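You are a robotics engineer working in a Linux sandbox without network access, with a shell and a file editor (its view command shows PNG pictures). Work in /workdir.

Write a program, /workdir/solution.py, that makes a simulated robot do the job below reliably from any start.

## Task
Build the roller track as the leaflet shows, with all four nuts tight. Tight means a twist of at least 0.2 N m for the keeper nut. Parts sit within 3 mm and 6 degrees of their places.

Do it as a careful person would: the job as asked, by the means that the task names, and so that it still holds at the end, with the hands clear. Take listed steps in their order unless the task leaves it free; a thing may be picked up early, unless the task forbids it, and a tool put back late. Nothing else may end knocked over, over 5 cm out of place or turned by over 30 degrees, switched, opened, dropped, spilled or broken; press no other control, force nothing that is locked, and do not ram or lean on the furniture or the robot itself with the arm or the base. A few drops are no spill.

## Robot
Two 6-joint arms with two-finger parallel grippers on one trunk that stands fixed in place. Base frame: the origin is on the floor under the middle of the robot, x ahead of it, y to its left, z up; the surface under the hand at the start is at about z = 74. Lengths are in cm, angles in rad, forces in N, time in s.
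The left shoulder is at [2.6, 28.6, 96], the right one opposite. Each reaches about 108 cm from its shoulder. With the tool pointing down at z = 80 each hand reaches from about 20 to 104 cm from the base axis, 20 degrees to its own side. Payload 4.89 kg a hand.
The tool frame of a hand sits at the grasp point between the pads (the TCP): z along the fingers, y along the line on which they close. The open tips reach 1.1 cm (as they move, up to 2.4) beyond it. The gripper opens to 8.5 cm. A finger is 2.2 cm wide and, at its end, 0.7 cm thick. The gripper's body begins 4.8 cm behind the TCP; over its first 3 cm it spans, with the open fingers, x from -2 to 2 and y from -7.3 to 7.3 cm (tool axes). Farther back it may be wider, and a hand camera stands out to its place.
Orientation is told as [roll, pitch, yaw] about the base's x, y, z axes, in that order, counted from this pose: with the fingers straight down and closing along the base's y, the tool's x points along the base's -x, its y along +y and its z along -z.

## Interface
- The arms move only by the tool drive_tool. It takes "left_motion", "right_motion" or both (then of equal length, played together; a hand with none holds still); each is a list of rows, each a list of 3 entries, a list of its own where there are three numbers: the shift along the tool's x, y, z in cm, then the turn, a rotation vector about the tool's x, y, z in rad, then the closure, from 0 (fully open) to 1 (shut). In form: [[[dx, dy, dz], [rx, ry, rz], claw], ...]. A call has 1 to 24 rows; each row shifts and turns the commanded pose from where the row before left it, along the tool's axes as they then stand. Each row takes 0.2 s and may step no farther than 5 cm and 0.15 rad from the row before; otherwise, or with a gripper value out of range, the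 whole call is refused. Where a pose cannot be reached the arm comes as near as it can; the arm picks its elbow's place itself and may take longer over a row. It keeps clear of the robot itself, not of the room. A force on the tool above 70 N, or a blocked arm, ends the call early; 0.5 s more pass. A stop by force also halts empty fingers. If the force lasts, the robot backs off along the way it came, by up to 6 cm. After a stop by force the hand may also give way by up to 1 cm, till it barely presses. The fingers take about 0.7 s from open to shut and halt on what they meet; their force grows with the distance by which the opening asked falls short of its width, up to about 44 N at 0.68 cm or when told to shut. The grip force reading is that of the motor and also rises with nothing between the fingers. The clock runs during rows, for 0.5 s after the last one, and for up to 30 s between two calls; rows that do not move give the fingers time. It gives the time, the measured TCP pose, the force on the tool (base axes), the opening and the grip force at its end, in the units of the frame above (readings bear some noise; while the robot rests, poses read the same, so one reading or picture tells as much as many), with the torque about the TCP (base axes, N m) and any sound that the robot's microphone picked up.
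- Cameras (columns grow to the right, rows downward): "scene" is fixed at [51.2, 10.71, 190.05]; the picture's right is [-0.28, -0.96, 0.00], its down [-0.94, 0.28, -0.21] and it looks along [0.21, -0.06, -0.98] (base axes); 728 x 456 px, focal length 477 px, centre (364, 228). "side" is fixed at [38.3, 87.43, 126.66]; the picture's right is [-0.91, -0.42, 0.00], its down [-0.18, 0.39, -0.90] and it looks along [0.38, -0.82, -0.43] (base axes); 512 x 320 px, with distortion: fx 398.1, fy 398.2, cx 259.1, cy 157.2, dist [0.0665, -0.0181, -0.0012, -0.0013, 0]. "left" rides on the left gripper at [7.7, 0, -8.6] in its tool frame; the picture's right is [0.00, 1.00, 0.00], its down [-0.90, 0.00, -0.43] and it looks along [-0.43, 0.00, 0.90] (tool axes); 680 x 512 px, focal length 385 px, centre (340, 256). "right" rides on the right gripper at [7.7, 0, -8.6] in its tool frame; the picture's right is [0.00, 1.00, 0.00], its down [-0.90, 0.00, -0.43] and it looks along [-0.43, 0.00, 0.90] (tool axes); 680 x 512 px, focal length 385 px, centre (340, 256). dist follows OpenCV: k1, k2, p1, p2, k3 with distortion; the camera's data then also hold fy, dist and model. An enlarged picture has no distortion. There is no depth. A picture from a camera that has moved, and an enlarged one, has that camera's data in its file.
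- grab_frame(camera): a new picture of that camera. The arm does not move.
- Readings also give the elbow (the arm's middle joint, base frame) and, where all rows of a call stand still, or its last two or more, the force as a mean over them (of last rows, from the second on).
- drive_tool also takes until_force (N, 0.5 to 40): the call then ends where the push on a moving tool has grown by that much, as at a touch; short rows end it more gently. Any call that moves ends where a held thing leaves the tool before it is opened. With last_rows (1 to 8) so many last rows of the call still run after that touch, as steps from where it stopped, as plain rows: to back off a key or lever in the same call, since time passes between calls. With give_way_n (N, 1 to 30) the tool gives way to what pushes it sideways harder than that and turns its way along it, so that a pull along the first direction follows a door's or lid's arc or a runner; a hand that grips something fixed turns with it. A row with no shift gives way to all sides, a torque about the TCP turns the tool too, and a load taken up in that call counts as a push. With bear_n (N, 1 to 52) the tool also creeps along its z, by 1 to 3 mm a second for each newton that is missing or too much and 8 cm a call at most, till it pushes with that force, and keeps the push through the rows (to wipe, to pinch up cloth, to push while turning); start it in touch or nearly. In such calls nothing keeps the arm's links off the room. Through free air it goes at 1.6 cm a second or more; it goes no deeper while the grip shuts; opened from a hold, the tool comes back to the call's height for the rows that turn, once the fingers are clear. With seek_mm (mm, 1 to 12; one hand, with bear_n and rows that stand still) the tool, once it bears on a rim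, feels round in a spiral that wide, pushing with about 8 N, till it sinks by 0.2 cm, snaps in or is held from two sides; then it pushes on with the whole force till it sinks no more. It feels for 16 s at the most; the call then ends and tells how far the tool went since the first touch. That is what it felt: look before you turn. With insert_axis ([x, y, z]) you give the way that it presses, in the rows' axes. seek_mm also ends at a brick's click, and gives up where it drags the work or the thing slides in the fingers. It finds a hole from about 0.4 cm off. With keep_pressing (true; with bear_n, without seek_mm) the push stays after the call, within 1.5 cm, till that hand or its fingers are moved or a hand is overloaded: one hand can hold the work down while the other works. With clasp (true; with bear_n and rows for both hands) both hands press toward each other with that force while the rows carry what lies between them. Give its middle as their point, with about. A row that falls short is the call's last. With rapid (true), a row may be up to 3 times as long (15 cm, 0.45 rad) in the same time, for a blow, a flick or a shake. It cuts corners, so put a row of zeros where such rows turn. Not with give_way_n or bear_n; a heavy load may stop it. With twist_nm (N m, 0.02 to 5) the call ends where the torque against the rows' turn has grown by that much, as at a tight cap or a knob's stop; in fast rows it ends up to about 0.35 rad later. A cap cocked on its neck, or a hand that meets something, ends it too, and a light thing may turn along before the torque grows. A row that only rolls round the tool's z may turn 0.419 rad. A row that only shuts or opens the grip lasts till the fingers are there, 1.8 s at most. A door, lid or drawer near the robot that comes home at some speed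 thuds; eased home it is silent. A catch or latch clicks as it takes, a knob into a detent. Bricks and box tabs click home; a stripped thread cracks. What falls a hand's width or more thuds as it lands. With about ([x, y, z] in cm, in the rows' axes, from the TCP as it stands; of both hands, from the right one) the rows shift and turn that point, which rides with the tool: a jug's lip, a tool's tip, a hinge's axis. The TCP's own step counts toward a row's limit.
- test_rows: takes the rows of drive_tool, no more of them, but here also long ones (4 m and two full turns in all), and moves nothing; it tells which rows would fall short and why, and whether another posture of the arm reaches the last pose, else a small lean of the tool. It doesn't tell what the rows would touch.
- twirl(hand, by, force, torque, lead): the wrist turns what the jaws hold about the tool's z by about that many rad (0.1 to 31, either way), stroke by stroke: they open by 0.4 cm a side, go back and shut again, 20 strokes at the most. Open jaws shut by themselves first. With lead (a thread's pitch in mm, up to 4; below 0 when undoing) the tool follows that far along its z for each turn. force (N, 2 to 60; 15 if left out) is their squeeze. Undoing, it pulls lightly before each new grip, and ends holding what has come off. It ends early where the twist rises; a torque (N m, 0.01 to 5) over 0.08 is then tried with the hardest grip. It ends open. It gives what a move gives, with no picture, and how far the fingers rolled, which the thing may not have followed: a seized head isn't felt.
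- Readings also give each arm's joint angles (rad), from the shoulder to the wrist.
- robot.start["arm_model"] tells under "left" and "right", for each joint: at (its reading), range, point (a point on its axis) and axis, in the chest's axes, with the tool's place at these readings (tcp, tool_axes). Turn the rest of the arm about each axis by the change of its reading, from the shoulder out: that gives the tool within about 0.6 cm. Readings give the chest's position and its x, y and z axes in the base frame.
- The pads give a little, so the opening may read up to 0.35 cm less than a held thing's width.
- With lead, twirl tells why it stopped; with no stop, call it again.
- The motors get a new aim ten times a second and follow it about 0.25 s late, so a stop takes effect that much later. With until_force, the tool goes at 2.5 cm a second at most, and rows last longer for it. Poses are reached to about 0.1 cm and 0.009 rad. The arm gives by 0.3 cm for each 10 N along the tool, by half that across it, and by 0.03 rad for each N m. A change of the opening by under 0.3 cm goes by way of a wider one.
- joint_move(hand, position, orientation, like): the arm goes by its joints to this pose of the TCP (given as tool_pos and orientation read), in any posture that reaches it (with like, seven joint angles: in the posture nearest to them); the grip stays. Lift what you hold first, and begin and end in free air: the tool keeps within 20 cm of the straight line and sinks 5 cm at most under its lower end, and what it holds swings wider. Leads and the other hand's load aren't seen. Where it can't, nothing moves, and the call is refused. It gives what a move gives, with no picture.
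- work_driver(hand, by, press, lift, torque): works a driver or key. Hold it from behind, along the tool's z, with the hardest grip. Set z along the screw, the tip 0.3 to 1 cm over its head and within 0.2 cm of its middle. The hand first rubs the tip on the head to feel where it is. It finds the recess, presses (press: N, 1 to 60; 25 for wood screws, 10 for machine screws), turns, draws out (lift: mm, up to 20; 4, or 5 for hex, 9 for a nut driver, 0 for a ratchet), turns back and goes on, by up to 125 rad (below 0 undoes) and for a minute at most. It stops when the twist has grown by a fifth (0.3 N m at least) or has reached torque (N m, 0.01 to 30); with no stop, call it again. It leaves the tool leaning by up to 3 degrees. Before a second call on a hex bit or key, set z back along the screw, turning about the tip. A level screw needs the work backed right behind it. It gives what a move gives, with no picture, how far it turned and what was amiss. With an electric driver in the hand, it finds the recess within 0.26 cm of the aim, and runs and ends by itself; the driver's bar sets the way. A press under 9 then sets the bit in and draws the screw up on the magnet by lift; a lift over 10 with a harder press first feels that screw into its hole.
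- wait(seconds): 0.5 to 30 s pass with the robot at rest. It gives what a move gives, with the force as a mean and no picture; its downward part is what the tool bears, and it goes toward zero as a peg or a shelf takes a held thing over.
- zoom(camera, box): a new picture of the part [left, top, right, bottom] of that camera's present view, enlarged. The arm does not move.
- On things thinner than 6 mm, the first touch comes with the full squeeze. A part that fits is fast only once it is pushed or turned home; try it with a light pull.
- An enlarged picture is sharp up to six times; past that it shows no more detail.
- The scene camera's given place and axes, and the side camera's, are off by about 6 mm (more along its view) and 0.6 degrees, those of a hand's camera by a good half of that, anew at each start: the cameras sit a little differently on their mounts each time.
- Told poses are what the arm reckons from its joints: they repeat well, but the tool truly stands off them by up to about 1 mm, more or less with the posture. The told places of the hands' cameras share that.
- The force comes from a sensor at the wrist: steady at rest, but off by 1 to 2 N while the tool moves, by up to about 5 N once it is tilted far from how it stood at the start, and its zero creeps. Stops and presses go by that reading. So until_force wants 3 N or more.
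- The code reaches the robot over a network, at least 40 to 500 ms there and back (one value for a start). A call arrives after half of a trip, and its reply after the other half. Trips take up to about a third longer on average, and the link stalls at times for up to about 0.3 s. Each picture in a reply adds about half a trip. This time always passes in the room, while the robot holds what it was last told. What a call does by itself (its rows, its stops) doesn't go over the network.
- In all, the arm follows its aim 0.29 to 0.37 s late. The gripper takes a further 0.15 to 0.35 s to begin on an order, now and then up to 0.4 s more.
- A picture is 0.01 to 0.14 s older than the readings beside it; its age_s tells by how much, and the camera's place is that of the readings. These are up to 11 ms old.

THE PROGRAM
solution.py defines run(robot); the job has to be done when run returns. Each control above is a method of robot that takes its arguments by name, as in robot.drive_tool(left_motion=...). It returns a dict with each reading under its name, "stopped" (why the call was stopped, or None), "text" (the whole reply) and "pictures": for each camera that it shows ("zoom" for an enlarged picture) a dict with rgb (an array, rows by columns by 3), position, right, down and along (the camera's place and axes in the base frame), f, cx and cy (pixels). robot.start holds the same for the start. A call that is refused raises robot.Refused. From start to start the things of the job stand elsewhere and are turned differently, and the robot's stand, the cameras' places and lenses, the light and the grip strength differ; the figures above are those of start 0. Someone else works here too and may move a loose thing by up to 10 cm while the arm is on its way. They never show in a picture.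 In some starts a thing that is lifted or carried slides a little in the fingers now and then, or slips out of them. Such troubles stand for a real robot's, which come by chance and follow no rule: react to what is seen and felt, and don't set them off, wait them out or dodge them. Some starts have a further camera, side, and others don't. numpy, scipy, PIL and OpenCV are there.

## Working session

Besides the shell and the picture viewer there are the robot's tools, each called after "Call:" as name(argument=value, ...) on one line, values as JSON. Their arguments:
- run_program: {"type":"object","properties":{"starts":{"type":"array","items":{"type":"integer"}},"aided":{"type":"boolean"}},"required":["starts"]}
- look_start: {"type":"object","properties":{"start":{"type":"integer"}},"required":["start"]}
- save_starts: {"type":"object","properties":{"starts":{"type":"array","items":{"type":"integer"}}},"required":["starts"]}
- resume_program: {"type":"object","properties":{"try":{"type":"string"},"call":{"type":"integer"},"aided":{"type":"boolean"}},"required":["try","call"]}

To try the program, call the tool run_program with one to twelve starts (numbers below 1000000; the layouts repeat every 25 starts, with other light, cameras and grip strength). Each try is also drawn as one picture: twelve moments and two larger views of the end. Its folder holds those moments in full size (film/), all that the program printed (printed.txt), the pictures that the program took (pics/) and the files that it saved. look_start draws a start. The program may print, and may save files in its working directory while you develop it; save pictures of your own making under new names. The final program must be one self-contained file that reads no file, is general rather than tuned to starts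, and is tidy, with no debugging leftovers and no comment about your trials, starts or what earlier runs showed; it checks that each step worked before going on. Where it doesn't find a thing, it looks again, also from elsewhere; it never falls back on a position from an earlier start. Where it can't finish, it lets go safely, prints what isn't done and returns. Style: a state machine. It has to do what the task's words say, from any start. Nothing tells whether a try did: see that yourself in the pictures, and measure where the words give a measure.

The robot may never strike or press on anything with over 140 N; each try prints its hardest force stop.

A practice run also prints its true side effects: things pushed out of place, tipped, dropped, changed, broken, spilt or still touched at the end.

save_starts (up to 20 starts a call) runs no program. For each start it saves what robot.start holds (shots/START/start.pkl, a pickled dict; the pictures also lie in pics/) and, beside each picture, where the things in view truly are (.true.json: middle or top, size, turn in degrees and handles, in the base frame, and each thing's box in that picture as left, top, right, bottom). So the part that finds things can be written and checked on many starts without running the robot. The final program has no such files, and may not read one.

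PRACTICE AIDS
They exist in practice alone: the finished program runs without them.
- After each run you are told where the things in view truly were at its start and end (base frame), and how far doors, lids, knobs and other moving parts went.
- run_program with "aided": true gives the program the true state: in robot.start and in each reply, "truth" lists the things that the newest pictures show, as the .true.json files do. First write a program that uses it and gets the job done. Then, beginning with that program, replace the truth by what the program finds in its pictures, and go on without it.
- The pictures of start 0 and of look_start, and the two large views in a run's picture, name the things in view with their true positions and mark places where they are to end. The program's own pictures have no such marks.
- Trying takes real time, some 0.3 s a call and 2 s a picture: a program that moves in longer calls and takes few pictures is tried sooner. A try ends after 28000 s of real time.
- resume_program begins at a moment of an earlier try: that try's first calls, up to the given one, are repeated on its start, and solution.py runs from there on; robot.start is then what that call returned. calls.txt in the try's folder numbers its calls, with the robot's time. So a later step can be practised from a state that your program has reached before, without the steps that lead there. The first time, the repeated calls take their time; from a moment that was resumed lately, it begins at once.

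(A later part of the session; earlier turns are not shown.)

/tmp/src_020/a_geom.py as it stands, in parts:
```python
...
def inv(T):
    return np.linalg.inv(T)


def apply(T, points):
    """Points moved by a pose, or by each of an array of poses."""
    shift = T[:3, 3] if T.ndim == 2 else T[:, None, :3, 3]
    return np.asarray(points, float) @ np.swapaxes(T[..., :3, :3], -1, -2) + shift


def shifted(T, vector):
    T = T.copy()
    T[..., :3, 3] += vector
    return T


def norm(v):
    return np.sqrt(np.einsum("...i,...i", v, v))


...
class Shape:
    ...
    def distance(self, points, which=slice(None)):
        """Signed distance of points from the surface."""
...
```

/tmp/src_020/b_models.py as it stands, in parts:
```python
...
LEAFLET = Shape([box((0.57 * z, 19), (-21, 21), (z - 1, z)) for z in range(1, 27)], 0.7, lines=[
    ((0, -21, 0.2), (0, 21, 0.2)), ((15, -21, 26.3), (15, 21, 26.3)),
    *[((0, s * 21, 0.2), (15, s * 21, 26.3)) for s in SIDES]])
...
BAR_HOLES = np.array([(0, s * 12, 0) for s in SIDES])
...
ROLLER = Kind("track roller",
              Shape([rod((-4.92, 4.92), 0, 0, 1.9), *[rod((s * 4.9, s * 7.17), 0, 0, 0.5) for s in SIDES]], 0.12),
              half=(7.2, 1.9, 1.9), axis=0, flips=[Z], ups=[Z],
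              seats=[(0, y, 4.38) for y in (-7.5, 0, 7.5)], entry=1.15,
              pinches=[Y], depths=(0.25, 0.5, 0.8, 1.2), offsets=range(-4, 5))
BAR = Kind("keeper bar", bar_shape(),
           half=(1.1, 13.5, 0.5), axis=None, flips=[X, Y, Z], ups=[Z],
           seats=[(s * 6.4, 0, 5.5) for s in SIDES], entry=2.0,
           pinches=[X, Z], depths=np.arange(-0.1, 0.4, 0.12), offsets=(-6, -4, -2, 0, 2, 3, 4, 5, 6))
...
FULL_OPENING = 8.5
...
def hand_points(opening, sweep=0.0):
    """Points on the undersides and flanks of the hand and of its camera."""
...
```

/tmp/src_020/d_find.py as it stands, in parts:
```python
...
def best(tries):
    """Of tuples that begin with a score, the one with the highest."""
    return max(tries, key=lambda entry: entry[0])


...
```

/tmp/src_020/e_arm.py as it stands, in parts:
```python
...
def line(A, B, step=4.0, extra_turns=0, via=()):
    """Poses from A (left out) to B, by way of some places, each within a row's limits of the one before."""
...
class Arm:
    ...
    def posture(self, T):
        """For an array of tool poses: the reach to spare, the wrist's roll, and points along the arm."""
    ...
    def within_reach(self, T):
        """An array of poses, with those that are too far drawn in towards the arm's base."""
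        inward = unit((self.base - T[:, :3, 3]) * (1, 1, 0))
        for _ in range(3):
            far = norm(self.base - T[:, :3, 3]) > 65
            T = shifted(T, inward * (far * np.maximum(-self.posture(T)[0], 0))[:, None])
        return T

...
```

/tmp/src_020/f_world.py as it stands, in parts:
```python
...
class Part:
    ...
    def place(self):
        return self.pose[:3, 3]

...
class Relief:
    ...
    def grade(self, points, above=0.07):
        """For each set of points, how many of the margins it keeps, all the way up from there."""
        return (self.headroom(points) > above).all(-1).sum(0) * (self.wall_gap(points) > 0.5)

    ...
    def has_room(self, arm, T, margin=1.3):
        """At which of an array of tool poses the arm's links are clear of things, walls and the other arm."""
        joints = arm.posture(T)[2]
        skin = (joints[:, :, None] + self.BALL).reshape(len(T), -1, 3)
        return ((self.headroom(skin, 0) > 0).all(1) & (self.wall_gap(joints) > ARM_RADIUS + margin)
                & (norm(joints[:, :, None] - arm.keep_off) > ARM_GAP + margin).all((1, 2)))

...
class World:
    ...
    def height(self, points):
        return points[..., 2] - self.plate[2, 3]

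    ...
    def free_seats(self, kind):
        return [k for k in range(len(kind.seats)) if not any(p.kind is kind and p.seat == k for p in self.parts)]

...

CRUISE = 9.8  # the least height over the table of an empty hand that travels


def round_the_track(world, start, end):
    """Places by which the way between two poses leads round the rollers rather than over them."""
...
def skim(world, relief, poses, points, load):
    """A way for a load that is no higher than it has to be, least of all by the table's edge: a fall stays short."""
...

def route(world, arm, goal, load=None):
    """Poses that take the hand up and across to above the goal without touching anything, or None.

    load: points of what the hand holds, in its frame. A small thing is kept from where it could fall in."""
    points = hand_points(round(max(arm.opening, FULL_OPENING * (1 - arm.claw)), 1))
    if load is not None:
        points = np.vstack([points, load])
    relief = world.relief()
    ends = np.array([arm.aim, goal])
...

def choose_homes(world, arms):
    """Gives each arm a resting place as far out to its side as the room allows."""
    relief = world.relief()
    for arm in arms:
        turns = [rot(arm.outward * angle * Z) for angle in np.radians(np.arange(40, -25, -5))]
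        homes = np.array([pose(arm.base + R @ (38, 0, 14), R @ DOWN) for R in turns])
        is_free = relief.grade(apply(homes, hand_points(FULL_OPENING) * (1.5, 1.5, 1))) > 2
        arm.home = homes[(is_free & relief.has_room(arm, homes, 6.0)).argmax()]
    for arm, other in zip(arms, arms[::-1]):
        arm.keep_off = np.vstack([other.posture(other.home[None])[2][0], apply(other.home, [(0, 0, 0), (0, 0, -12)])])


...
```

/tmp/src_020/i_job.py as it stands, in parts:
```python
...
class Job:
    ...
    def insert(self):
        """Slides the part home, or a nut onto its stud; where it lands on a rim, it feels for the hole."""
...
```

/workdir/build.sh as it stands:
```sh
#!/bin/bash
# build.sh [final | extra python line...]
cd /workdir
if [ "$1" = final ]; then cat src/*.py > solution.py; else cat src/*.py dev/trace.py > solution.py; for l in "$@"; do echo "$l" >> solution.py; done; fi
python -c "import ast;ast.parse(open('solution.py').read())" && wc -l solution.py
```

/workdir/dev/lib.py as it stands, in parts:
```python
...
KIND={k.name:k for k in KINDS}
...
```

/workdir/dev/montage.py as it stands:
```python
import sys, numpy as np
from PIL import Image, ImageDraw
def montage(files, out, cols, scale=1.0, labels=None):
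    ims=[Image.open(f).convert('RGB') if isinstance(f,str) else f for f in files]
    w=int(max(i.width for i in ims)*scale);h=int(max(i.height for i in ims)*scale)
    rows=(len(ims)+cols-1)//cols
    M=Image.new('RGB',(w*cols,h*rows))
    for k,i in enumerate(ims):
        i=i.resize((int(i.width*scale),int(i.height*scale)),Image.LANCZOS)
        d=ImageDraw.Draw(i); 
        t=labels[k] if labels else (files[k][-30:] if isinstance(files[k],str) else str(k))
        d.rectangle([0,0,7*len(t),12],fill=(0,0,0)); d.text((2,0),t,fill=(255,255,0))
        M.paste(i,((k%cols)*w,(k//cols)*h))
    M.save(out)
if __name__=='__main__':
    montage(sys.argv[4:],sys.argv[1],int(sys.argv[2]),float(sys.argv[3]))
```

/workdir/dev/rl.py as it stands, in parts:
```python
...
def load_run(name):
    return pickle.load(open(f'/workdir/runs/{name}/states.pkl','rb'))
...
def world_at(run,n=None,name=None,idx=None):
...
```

View /workdir/dev/m1.png

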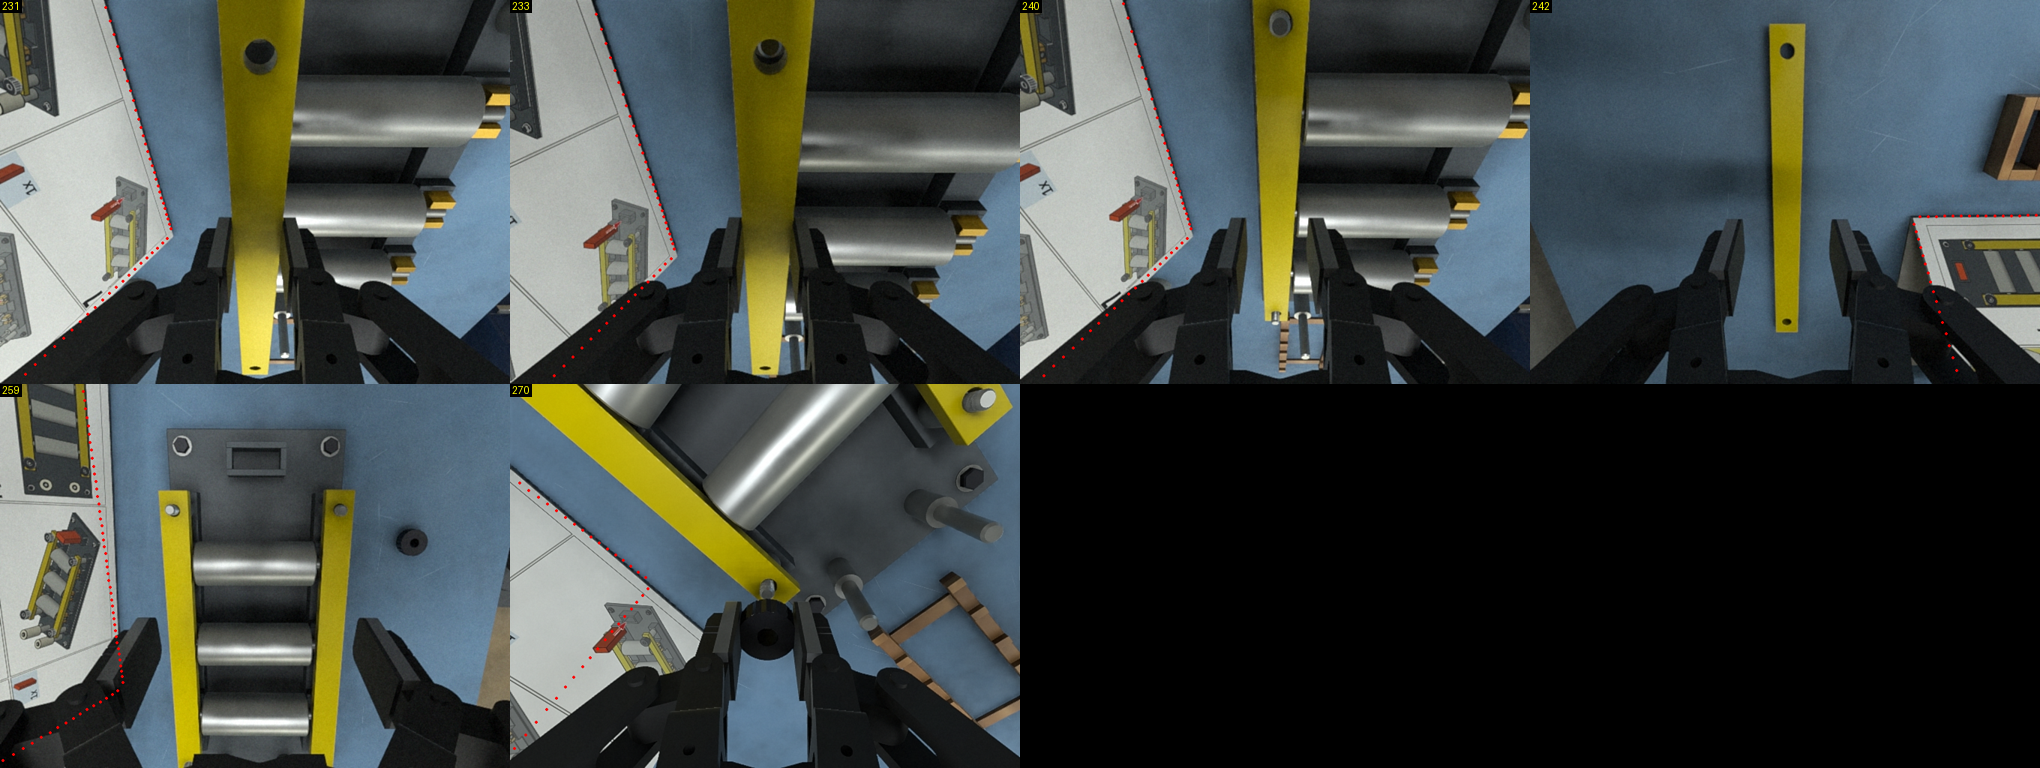

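```bash
cd /workdir/dev; a=$(grep -n "#240 " ../runs/020_start221/trace.txt | cut -d: -f1); sed -n "$a,$((a+34))p" ../runs/020_start221/trace.txt | cut -c1-220; cat > l4.py <<'EOF'
from rl import *
name='020_start221'
run=load_run(name); S=run['states']
i=[k for k,(n,nm,d) in enumerate(S) if n>=242 and nm=='carry'][0]
w,arms,d=world_at(run,idx=i); side,kn,T,width,pick,room,goal,seat,*_=d['move']; arm=[a for a in arms if a.side==side][0]; arm.aim=pick
arm.readings[side+'_opening']=2.2; P=inv(w.plate)
load=apply(inv(d['hold']),BAR.skin[:150]); ps=route(w,arm,goal,load)
Li=inv(w.leaflet)
for Tt in [pick]+ps:
    j=arm.posture(Tt[None])[2][0]
    print(apply(P@Tt@inv(d['hold']),BAR_HOLES).round(1).tolist(),'tcp',apply(P,Tt[:3,3]).round(1),'bar gap',LEAFLET.distance(apply(Li@Tt@inv(d['hold']),BAR.skin)).min().round(1),'hand',LEAFLET.distance(apply(Li@Tt,hand_points(2.2))).min().round(1),'arm',LEAFLET.distance(apply(Li,j)).min().round(1))
EOF
OPENBLAS_NUM_THREADS=1 timeout 200 python l4.py
```

```text
  #240 grab_frame {'camera': 'right'}
    seat keeper bar 1 0.87 [-0.03, 0.01, 0.03]
* 522 keeper bar in place
[240] choose
[240] approach keeper bar [100.0, -45.0, 74.5] -> 0 right cost 3.0 w 2.2 room 3 tilt 0/0 hold [0.0, -4.0, 2.03]
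  #241 drive_tool r rows 14 claw 0.52 {} t=526.5 pos [95.91, -45.01, 85.99] F [1.1, 0.4, 0.6] M [-0.08, 0.14, -0.01] op 4.07  
  #242 grab_frame {'camera': 'right'}
    recognise keeper bar True [100.01, -45.0, 74.45] moved [0.034, 0.002] merit 0.87
[242] grip
  #243 drive_tool r rows 6 claw 0.52 {'until_force': 5.0} t=531.7 pos [95.97, -44.97, 76.45] F [1.0, 0.2, 0.4] M [-0.04, 0.11, 0.0] op 4.03  
    home_in [0.041, -0.053, 0.037] -> [0.041, -0.053, 0.037] [0.004, -0.0017, 0.0018]
  #244 drive_tool r rows 1 claw 1.0 {} t=533.4 pos [95.97, -44.97, 76.46] F [0.6, 0.2, 0.4] M [-0.04, -0.15, 0.02] op 2.21  
[244] carry
  #245 drive_tool r rows 21 claw 1.0 {} t=538.6 pos [78.61, -4.03, 86.35] F [1.1, 0.1, -4.1] M [-0.24, 0.14, 0.0] op 2.21  
[245] line_up
  #246 grab_frame {'camera': 'right'}
    held keeper bar 0.88 shift [-0.048, -0.039, 0.012] turn [0.0, -0.003, 0.008]
  #247 drive_tool r rows 3 claw 1.0 {'until_force': 5.0} t=541.3 pos [78.63, -4.15, 83.86] F [1.0, 0.2, -4.1] M [-0.24, 0.12, -0.01] op 2.21  
  #248 grab_frame {'camera': 'right'}
    held keeper bar 0.84 shift [-0.007, 0.005, 0.009] turn [0.0, -0.0, -0.002]
  #249 drive_tool r rows 1 claw 1.0 {'until_force': 5.0} t=543.2 pos [78.6, -4.06, 83.85] F [1.1, -0.4, -3.9] M [-0.16, 0.14, 0.01] op 2.21  
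  #250 drive_tool r rows 1 claw 1.0 {'until_force': 5.0} t=544.4 pos [78.59, -4.1, 83.78] F [0.8, -0.1, -4.3] M [-0.19, 0.1, 0.0] op 2.21  
  #251 drive_tool r rows 1 claw 1.0 {'until_force': 5.0} t=545.5 pos [78.6, -4.1, 83.78] F [0.9, -0.1, -4.3] M [-0.18, 0.1, 0.0] op 2.21  
    home_in [-0.065, 0.054, -0.048] -> [-0.035, 0.004, 0.032] [-0.0025, -0.0002, 0.002]
[251] insert
  #252 drive_tool r rows 6 claw 1.0 {'until_force': 5.0} t=547.9 pos [78.53, -4.16, 81.48] F [1.5, 0.3, -1.9] M [-0.16, 0.18, 0.01] op 2.21 stopped in row 6 (right hand): the force on the tool changed by as much as was a
  #253 drive_tool r rows 1 claw 1.0 {} t=549.0 pos [78.53, -4.16, 81.48] F [1.3, 0.1, -2.2] M [-0.21, 0.18, -0.01] op 2.21  
    inserted, left 0.02
[253] confirm
  #254 drive_tool r rows 1 claw 0.67 {} t=550.5 pos [78.54, -4.16, 81.49] F [1.2, 0.2, 0.3] M [-0.07, 0.14, 0.0] op 2.83  
  #255 drive_tool r rows 3 claw 0.67 {} t=552.0 pos [78.55, -4.16, 83.95] F [1.2, -0.3, -0.2] M [0.03, 0.17, -0.03] op 2.83  
  #256 drive_tool r rows 4 claw 0.67 {} t=553.7 pos [78.55, -4.13, 86.14] F [1.2, -0.1, 0.4] M [-0.01, 0.15, -0.02] op 2.83  
  #257 grab_frame {'camera': 'right'}
    seat keeper bar 0 0.97 [-0.08, -0.04, -0.0]
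* 554 keeper bar in place
[[3.1, -45.1, 0.5], [27.1, -44.8, 0.5]] tcp [ 11.  -45.    2.5] bar gap 9.4 hand 6.7 arm 20.1
[[3.1, -45.1, 2.8], [27.1, -44.8, 2.8]] tcp [ 11.  -45.    4.8] bar gap 9.4 hand 7.7 arm 21.1
[[3.1, -45.1, 5.1], [27.1, -44.8, 5.1]] tcp [ 11.  -45.    7.1] bar gap 9.4 hand 8.7 arm 22.1
[[3.1, -45.1, 5.1], [27.1, -44.8, 5.1]] tcp [ 11.  -45.    7.1] bar gap 9.4 hand 8.7 arm 22.1
[[1.1, -45.1, 6.8], [25.1, -44.8, 6.8]] tcp [  9.  -45.    8.8] bar gap 9.4 hand 11.2 arm 24.4
[[-0.9, -45.1, 9.3], [23.1, -44.8, 9.3]] tcp [  7.  -45.   11.3] bar gap 9.3 hand 13.9 arm 27.1
[[-2.2, -42.9, 11.3], [21.6, -39.7, 11.3]] tcp [  5.7 -41.8  13.3] bar gap 4.1 hand 14.2 arm 28.1
[[-3.3, -40.7, 11.3], [19.9, -34.7, 11.3]] tcp [  4.4 -38.7  13.3] bar gap 0.4 hand 14.6 arm 28.6
[[-4.4, -38.4, 11.3], [18.0, -29.7, 11.3]] tcp [  3.  -35.5  13.3] bar gap 1.6 hand 14.9 arm 29.4
[[-5.3, -36.1, 11.3], [15.8, -24.8, 11.3]] tcp [  1.7 -32.4  13.3] bar gap 3.4 hand 15.8 arm 30.5
[[-6.2, -33.8, 10.1], [13.5, -20.0, 10.1]] tcp [  0.3 -29.2  12.1] bar gap 4.8 hand 16.2 arm 31.0
[[-6.9, -31.4, 10.2], [10.9, -15.4, 10.2]] tcp [ -1.  -26.1  12.2] bar gap 7.0 hand 17.2 arm 32.2
[[-7.6, -28.9, 10.2], [8.2, -10.9, 10.3]] tcp [ -2.3 -22.9  12.2] bar gap 9.3 hand 17.9 arm 33.3
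[[-8.2, -26.3, 10.2], [5.4, -6.5, 10.3]] tcp [ -3.7 -19.8  12.2] bar gap 11.8 hand 18.7 arm 34.4
[[-8.7, -23.7, 10.2], [2.4, -2.4, 10.3]] tcp [ -5.  -16.6  12.2] bar gap 14.4 hand 19.6 arm 35.6
[[-9.2, -20.9, 10.2], [-0.7, 1.6, 10.3]] tcp [ -6.4 -13.5  12.2] bar gap 17.1 hand 20.6 arm 36.7
[[-9.6, -18.0, 10.2], [-3.9, 5.3, 10.3]] tcp [ -7.7 -10.3  12.2] bar gap 19.9 hand 21.7 arm 37.8
[[-10.0, -15.1, 10.2], [-7.2, 8.8, 10.3]] tcp [-9.1 -7.2 12.2] bar gap 23.0 hand 22.8 arm 38.9
[[-10.4, -12.0, 10.7], [-10.4, 12.0, 10.8]] tcp [-10.4  -4.   12.7] bar gap 26.3 hand 24.3 arm 40.3
[[-8.4, -12.0, 10.7], [-8.4, 12.0, 10.8]] tcp [-8.4 -4.  12.7] bar gap 24.4 hand 22.6 arm 38.5
[[-6.4, -12.0, 10.2], [-6.4, 12.0, 10.3]] tcp [-6.4 -4.  12.2] bar gap 22.4 hand 20.6 arm 36.6
[[-6.4, -12.0, 10.2], [-6.4, 12.0, 10.3]] tcp [-6.4 -4.  12.2] bar gap 22.4 hand 20.6 arm 36.6
```

```bash
cd /workdir/dev; cat > l5.py <<'EOF'
import glob,os,numpy as np,cv2,sys
from PIL import Image
out=[]
for d in sorted(glob.glob('/workdir/runs/'+sys.argv[1]+'/film')):
    fs=sorted(glob.glob(d+'/*.png'))
    if len(fs)<3: continue
    a,b=[np.array(Image.open(f).convert('RGB')).astype(np.float32) for f in (fs[0],fs[-1])]
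    g=a.mean(2); sat=(a.max(2)-a.min(2))/(g+1)
    m=((g>np.percentile(g,93))&(sat<0.3)).astype(np.uint8); m=cv2.morphologyEx(m,cv2.MORPH_CLOSE,np.ones((9,9),np.uint8))
    n,lab,st,c=cv2.connectedComponentsWithStats(m)
    # the component with the most texture
    lap=abs(cv2.Laplacian(g,cv2.CV_32F)); sc=[((lap>25)&(cv2.erode((lab==k).astype(np.uint8),np.ones((7,7),np.uint8))>0)).sum() if st[k,4]>300 else 0 for k in range(1,n)]
    k=1+int(np.argmax(sc)); mask=(lab==k).astype(np.uint8)
    pts=cv2.goodFeaturesToTrack(g,60,0.05,4,mask=cv2.erode(mask,np.ones((5,5),np.uint8)))
    if pts is None: print(d,'none'); continue
    q,s,e=cv2.calcOpticalFlowPyrLK(g.astype(np.uint8),b.mean(2).astype(np.uint8),pts,None,winSize=(21,21),maxLevel=3)
    dd=np.linalg.norm((q-pts)[:,0],axis=1)
    out.append((d.split('/')[-2],round(float(np.median(dd)),1),int(np.sqrt(st[k,4]))))
print(len(out)); print([o for o in out if o[1]>0.3])
EOF
timeout 400 python l5.py '0*'; sed -n '/^class Shape/,/^def /p' ../src/a_geom.py
```

```text
101
[('011_start75', 88.8, 80), ('013_start75', 89.7, 80), ('014_start75', 83.6, 80), ('015_start101', 0.9, 113), ('015_start107', 39.5, 123), ('017_start150', 1.2, 126), ('017_start164', 2.9, 130), ('018_start20', 5.4, 129), ('018_start21', 6.4, 111), ('019_start20', 5.4, 129), ('020_start221', 21.6, 96), ('020_start225', 0.9, 113)]
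class Shape:
    """A union of boxes and cylinders, with bores; it knows the edges that it shows to an eye."""

    def __init__(self, solids, step=0.2, bores=(), lines=None):
        self.centre, self.half, self.round = (np.array(v) for v in zip(*solids))
        self.is_round = self.round.any(1)
        self.radius = (self.half * self.round).max(1)
        self.step = step
        self.low, self.high = (self.centre - self.half).min(0), (self.centre + self.half).max(0)
        self.reach = norm(np.maximum(-self.low, self.high))
        self.hulls = []
        edges = []
        for centre, half, is_round in solids:
            rims = self._rims(centre, half, is_round)
            self.hulls.append(np.vstack([rim[0] for rim in rims]) if any(is_round) else
                              centre + half * np.array(list(itertools.product((-1, 1), repeat=3))))
            edges += [self._creases(*rim) for rim in rims]
        if lines is not None:
            edges = [segment(a, b, step) for a, b in lines]
        for bore in bores:
            edges += [rim[:2] for rim in self._rims(*bore)]
        self.points, self.tangents = (np.vstack(v) for v in zip(*edges))
        self.corners = np.vstack(self.hulls)

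    def _rims(self, centre, half, is_round):
        if any(is_round):
            return [circle(centre, half, is_round.index(False), side, self.step) for side in (-1, 1)]
        rims = []
        for axis, s, t in itertools.product(range(3), (-1, 1), (-1, 1)):
            e, u, v = np.eye(3)[axis], s * np.eye(3)[(axis + 1) % 3], t * np.eye(3)[(axis + 2) % 3]
            points, tangents = segment(centre + half * (u + v - e), centre + half * (u + v + e), self.step)
            rims.append((points, tangents, np.tile(u, (len(points), 1)), np.tile(v, (len(points), 1))))
        return rims

    def _creases(self, points, tangents, u, v):
        """Keeps the parts of an edge that are neither buried nor flush with a neighbouring solid."""
        filled = sum((self.distance(points + 0.02 * (s * u + t * v)) < 0).astype(int)
                     for s in (-1, 1) for t in (-1, 1))
        return points[filled % 2 == 1], tangents[filled % 2 == 1]

    def distance(self, points, which=slice(None)):
        """Signed distance of points from the surface."""
        d = points[:, None] - self.centre[which]
        rounded = self.round[which]
        radial = np.sqrt(((d * rounded) ** 2).sum(2)) - self.radius[which]
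        q = np.where(rounded, -1e3, abs(d) - self.half[which])
        radial = np.where(self.is_round[which], radial, -1e3)
        outside = np.sqrt((np.maximum(q, 0) ** 2).sum(2) + np.maximum(radial, 0) ** 2)
        return (outside + np.minimum(np.maximum(q.max(2), radial), 0)).min(1)

    def hides(self, eye, points, shrink=0.015):
        """Which of the points lie behind (or in) the shape, seen from the eye."""
        ray = (points - eye).T.copy()[:, None]
        ray = np.where(abs(ray) < 1e-9, 1e-9, ray)
        start, half, rounded = (v.T.copy()[..., None] for v in (eye - self.centre, self.half - shrink, self.round))
        middle, spread = -start / ray, half / abs(ray)
        enter, leave = (middle - spread).max(0), (middle + spread).min(0)
        k = self.is_round
        if k.any():
            flat, offset = ray * rounded.compress(k, 1), (start * rounded).compress(k, 1)
            qa, qb = (flat ** 2).sum(0), (flat * offset).sum(0)
            disc = qb ** 2 - qa * ((offset ** 2).sum(0) - (self.radius[k, None] - shrink) ** 2)
            root = np.sqrt(np.maximum(disc, 0))
            enter[k] = np.maximum(enter[k], (-qb - root) / qa)
            leave[k] = np.where(disc > 0, np.minimum(leave[k], (-qb + root) / qa), -1)
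        return ((enter < leave) & (enter < 1) & (leave > 0)).any(0)

    def edges(self, eye):
        """Points and tangents of the creases and of the cylinders' outlines, hidden ones included."""
        parts = [(self.points, self.tangents)]
        for k in np.flatnonzero(self.is_round):
            axis = 1.0 - self.round[k]
            towards = (eye - self.centre[k]) * self.round[k]
            ratio = self.radius[k] / max(norm(towards), 1e-6)
            if ratio < 0.9:
                towards = unit(towards)
                across = np.cross(axis, towards) * math.sqrt(1 - ratio ** 2)
                for side in (-1, 1):
                    middle = self.centre[k] + self.radius[k] * (ratio * towards + side * across)
                    half = self.half[k] * axis
                    parts.append(segment(middle - half, middle + half, max(self.step, norm(half) / 12)))
        return (np.vstack(v) for v in zip(*parts))
```

```bash
cd /workdir/dev; cat > l6.py <<'EOF'
import glob,sys
from lib import *
ims=[];labs=[]
for r in sys.argv[1:]:
    fs=sorted(glob.glob(f'/workdir/runs/{r}/film/*.png'))
    for f in (fs[0],fs[-1]): ims.append(Image.open(f).convert('RGB').resize((480,300))); labs.append(r+' '+os.path.basename(f))
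montage(ims,'m1.png',4,1,labs)
EOF
timeout 100 python l6.py 011_start75 015_start107 017_start164 018_start20 018_start21 020_start225
```

```text
(no output)
```

View /workdir/dev/m1.png

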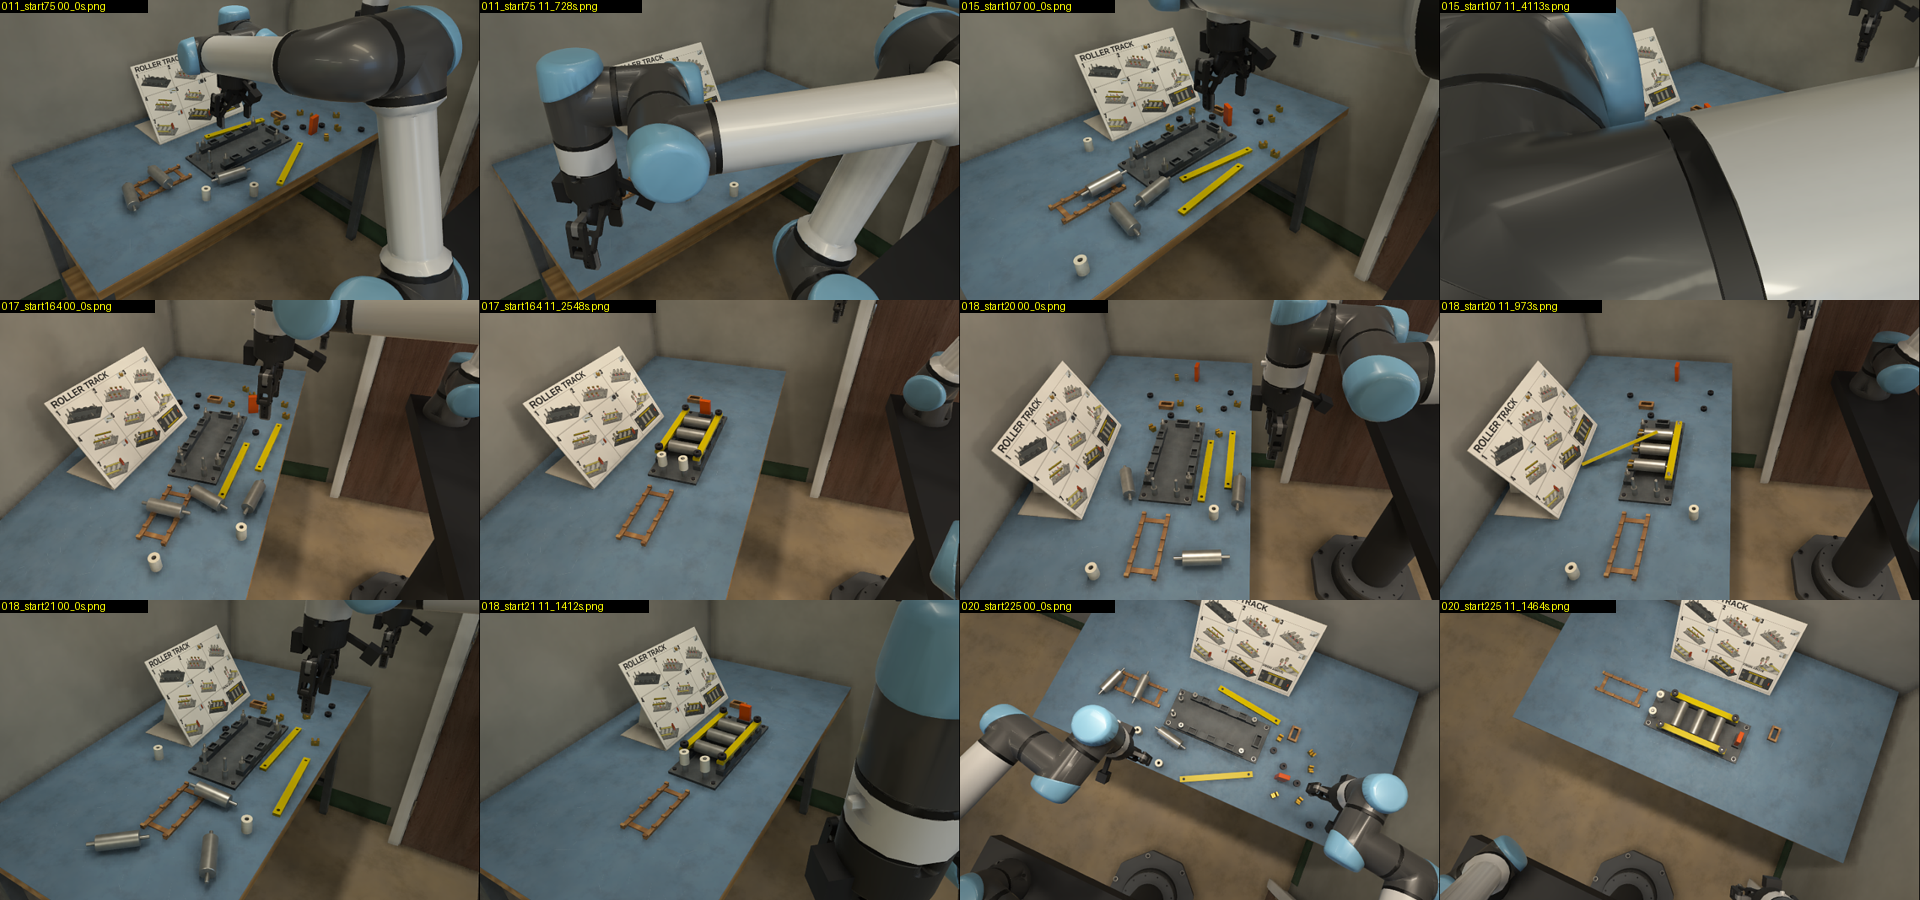

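```bash
cd /workdir; python - <<'EOF'
s=open('src/f_world.py').read()
old=s[s.index("def route(world"):s.index("def choose_homes")]
new='''def in_between(poses):
    return np.array([T for A, B in zip(poses, poses[1:]) for T in line(A, B, 1.5)])


def open_ways(world, arm, goal, points, load):
    """Ways across to above the goal that touch nothing, the most direct first."""
    relief = world.relief()
    ends = np.array([arm.aim, goal])
    start, end = shifted(ends, np.maximum(CRUISE - world.height(apply(ends, points)).min(1), 0)[:, None] * Z)
    ways = [(aside, up, ()) for aside, up in ((0, 0), (0, 1.5), (4, 1), (8, 2), (14, 3), (22, 5), (8, 12), (30, 12))]
    if load is not None and np.ptp(load, axis=0).max() < 10 and not world.free_seats(ROLLER):
        ways.insert(0, (0, 0, round_the_track(world, start, end)))

    def is_open(poses):
        spare, roll, _ = arm.posture(poses)
        if abs(np.diff(roll)).max() > 1 or spare.min() < min(spare[0], 0) - 0.1:
            return False
        between = in_between(poses)
        is_clear = (relief.grade(apply(between, points), 0.5) >= 2) & relief.has_room(arm, between, 0.4)
        return is_clear[is_clear[:4].argmax():].all()  # it may begin a little too near to something

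    for (aside, up, via), extra_turns in itertools.product(ways, (0, 1, -1)):
        detour = up * Z - aside * world.plate[:3, 0]
        across = [start, *(line(start, shifted(start, detour)) if up else [])]
        across += line(shifted(start, detour), shifted(end, detour), 4.2, extra_turns, via)
        across = np.array(across + (line(shifted(end, detour), end) if up else []))
        poses = arm.within_reach(across)
        if is_open(poses):
            if load is not None and is_open(low := arm.within_reach(skim(world, relief, across, points, load))):
                poses = low
            yield poses


def crowding(world, poses, points):
    """By how much a way comes nearer to the leaflet than it should, given where it begins and ends."""
    places = apply(inv(world.leaflet) @ np.array([poses[0], *in_between(poses)]), points)
    gaps = np.array([LEAFLET.distance(place[place[:, 0] > -BERTH]).min(initial=BERTH) for place in places])
    widening = 0.25 * np.arange(len(gaps))
    return (np.minimum(BERTH, np.minimum(gaps[0] + widening, gaps[-1] + widening[::-1])) - gaps).max()


def route(world, arm, goal, load=None):
    """Poses that take the hand up and across to above the goal without touching anything, or None.

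    load: points of what the hand holds, in its frame. A small thing is kept from where it could fall in."""
    points = hand_points(round(max(arm.opening, FULL_OPENING * (1 - arm.claw)), 1))
    if load is not None:
        points = np.vstack([points, load])
    options = []
    for poses in open_ways(world, arm, goal, points, load):
        options.append((-crowding(world, poses, points) - 0.1 * len(options), poses))
        if options[-1][0] > -0.7:
            break
    if not options:
        return None
    poses = best(options)[1]
    rise = [*line(arm.aim, poses[0], 2.5), poses[0]] if norm((poses[0] - arm.aim)[:3, 3]) > 0.3 else []
    legs = zip([poses[0] if rise else arm.aim, *poses[1:]], poses[1:])
    return [*rise, *(T for A, B in legs for T in line(A, B, 4.9)), poses[-1]]


'''
s=s.replace(old,new)
s=s.replace("""CRUISE = 9.8  # the least height over the table of an empty hand that travels
""","""CRUISE = 9.8  # the least height over the table of an empty hand that travels
BERTH = 4.0  # the gap to keep from the leaflet's light stand, as a travelling hand cuts corners
""")
open('src/f_world.py','w').write(s)
EOF
grep -n "def best" -A4 src/*.py; cd dev; cat > l7.py <<'EOF'
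from rl import *
def gap(w,ps,pts):
    ps=in_between(np.array(ps)); return min(LEAFLET.distance(apply(inv(w.leaflet)@T,pts)).min() for T in ps)
for name in sorted(f.split('/')[-2] for pat in sys.argv[1:] for f in glob.glob(f'/workdir/runs/{pat}/states.pkl')):
    run=load_run(name); S=run['states']
    for i,(n,nm,d) in enumerate(S):
        if nm!='carry' or 'target' not in d: continue
        w,arms,d=world_at(run,idx=i); side,kn,T,width,pick,room,goal,seat,*_=d['move']; arm=[a for a in arms if a.side==side][0]; arm.aim=pick
        if S[i-1][1]!='grip': continue
        arm.readings[side+'_opening']=width; k=KIND[kn]
        load=apply(inv(d['hold']),k.skin[:150]); pts=np.vstack([hand_points(round(width,1)),load])
        old=next(open_ways(w,arm,goal,pts,load),None)
        if old is None: print(name,n,'no way'); continue
        c=crowding(w,old,pts)
        if c>0.7 or gap(w,old,pts)<2:
            t0=time.time(); new=route(w,arm,goal,load); t=time.time()-t0
            nxt=[s[1] for s in S[i+1:i+3]]
            print(name,n,kn,seat,f'crowd {c:.1f} gap old {gap(w,old,pts):.1f} new {gap(w,new,pts):.1f} rows {len(old)}->{len(new)} minx {min(apply(inv(w.plate)@T,load)[:,0].min() for T in new):.0f} {t:.1f}s',nxt,flush=True)
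EOF
export OPENBLAS_NUM_THREADS=1; (timeout 550 python l7.py '018*' > /tmp/a.txt 2>&1 &); timeout 550 python l7.py '020*' 017_start164 > /tmp/b.txt 2>&1; sleep 5; cat /tmp/a.txt /tmp/b.txt
```

```text
src/d_find.py:7:def best(tries):
src/d_find.py-8-    """Of tuples that begin with a score, the one with the highest."""
src/d_find.py-9-    return max(tries, key=lambda entry: entry[0])
src/d_find.py-10-
src/d_find.py-11-
018_start208 177 bearing block 4 crowd 1.8 gap old 2.1 new 2.5 rows 16->23 minx 2 0.3s ['search', 'choose']
018_start21 244 keeper bar 0 crowd 2.8 gap old 1.2 new 4.0 rows 18->23 minx -16 0.2s ['line_up', 'insert']
018_start22 215 keeper bar 1 crowd 1.2 gap old 2.8 new 6.4 rows 15->22 minx -5 0.2s ['line_up', 'insert']
020_start221 43 keeper bar None crowd 0.8 gap old 3.2 new 5.3 rows 15->23 minx -16 0.2s ['set_down', 'let_go']
020_start221 244 keeper bar 0 crowd 3.5 gap old 0.5 new 8.2 rows 18->25 minx -22 0.2s ['line_up', 'insert']
020_start222 239 keeper bar 1 crowd 1.2 gap old 2.8 new 6.3 rows 15->22 minx -5 0.2s ['line_up', 'insert']
020_start225 43 keeper bar None crowd 1.1 gap old 2.9 new 4.7 rows 8->17 minx 1 0.1s ['set_down', 'let_go']
020_start225 260 keeper bar 0 crowd 0.8 gap old 3.2 new 5.7 rows 11->18 minx -12 0.1s ['line_up', 'insert']
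020_start227 222 keeper bar 1 crowd 1.3 gap old 2.7 new 6.5 rows 15->22 minx -3 0.2s ['line_up', 'insert']
020_start229 43 keeper bar None crowd 3.5 gap old 0.5 new 5.4 rows 14->23 minx -22 0.3s ['set_down', 'let_go']
020_start229 165 bearing block 4 crowd 1.6 gap old 2.4 new 4.4 rows 13->20 minx 1 0.2s ['search', 'choose']
020_start229 201 track roller 0 crowd 3.2 gap old 0.8 new 2.4 rows 10->17 minx -11 0.2s ['line_up', 'insert']
020_start229 268 keeper bar 0 crowd 1.9 gap old 2.1 new 4.0 rows 18->23 minx -16 0.2s ['line_up', 'insert']
```

```bash
cd /workdir/dev; export OPENBLAS_NUM_THREADS=1; timeout 500 python dry.py 2 4 8 9 14 15 17 19 | cut -c1-200 | grep -c "NO"; cd ..; ./build.sh; rm -rf /tmp/src_021; cp -r src /tmp/src_021
```

```text
0
2435 solution.py
```

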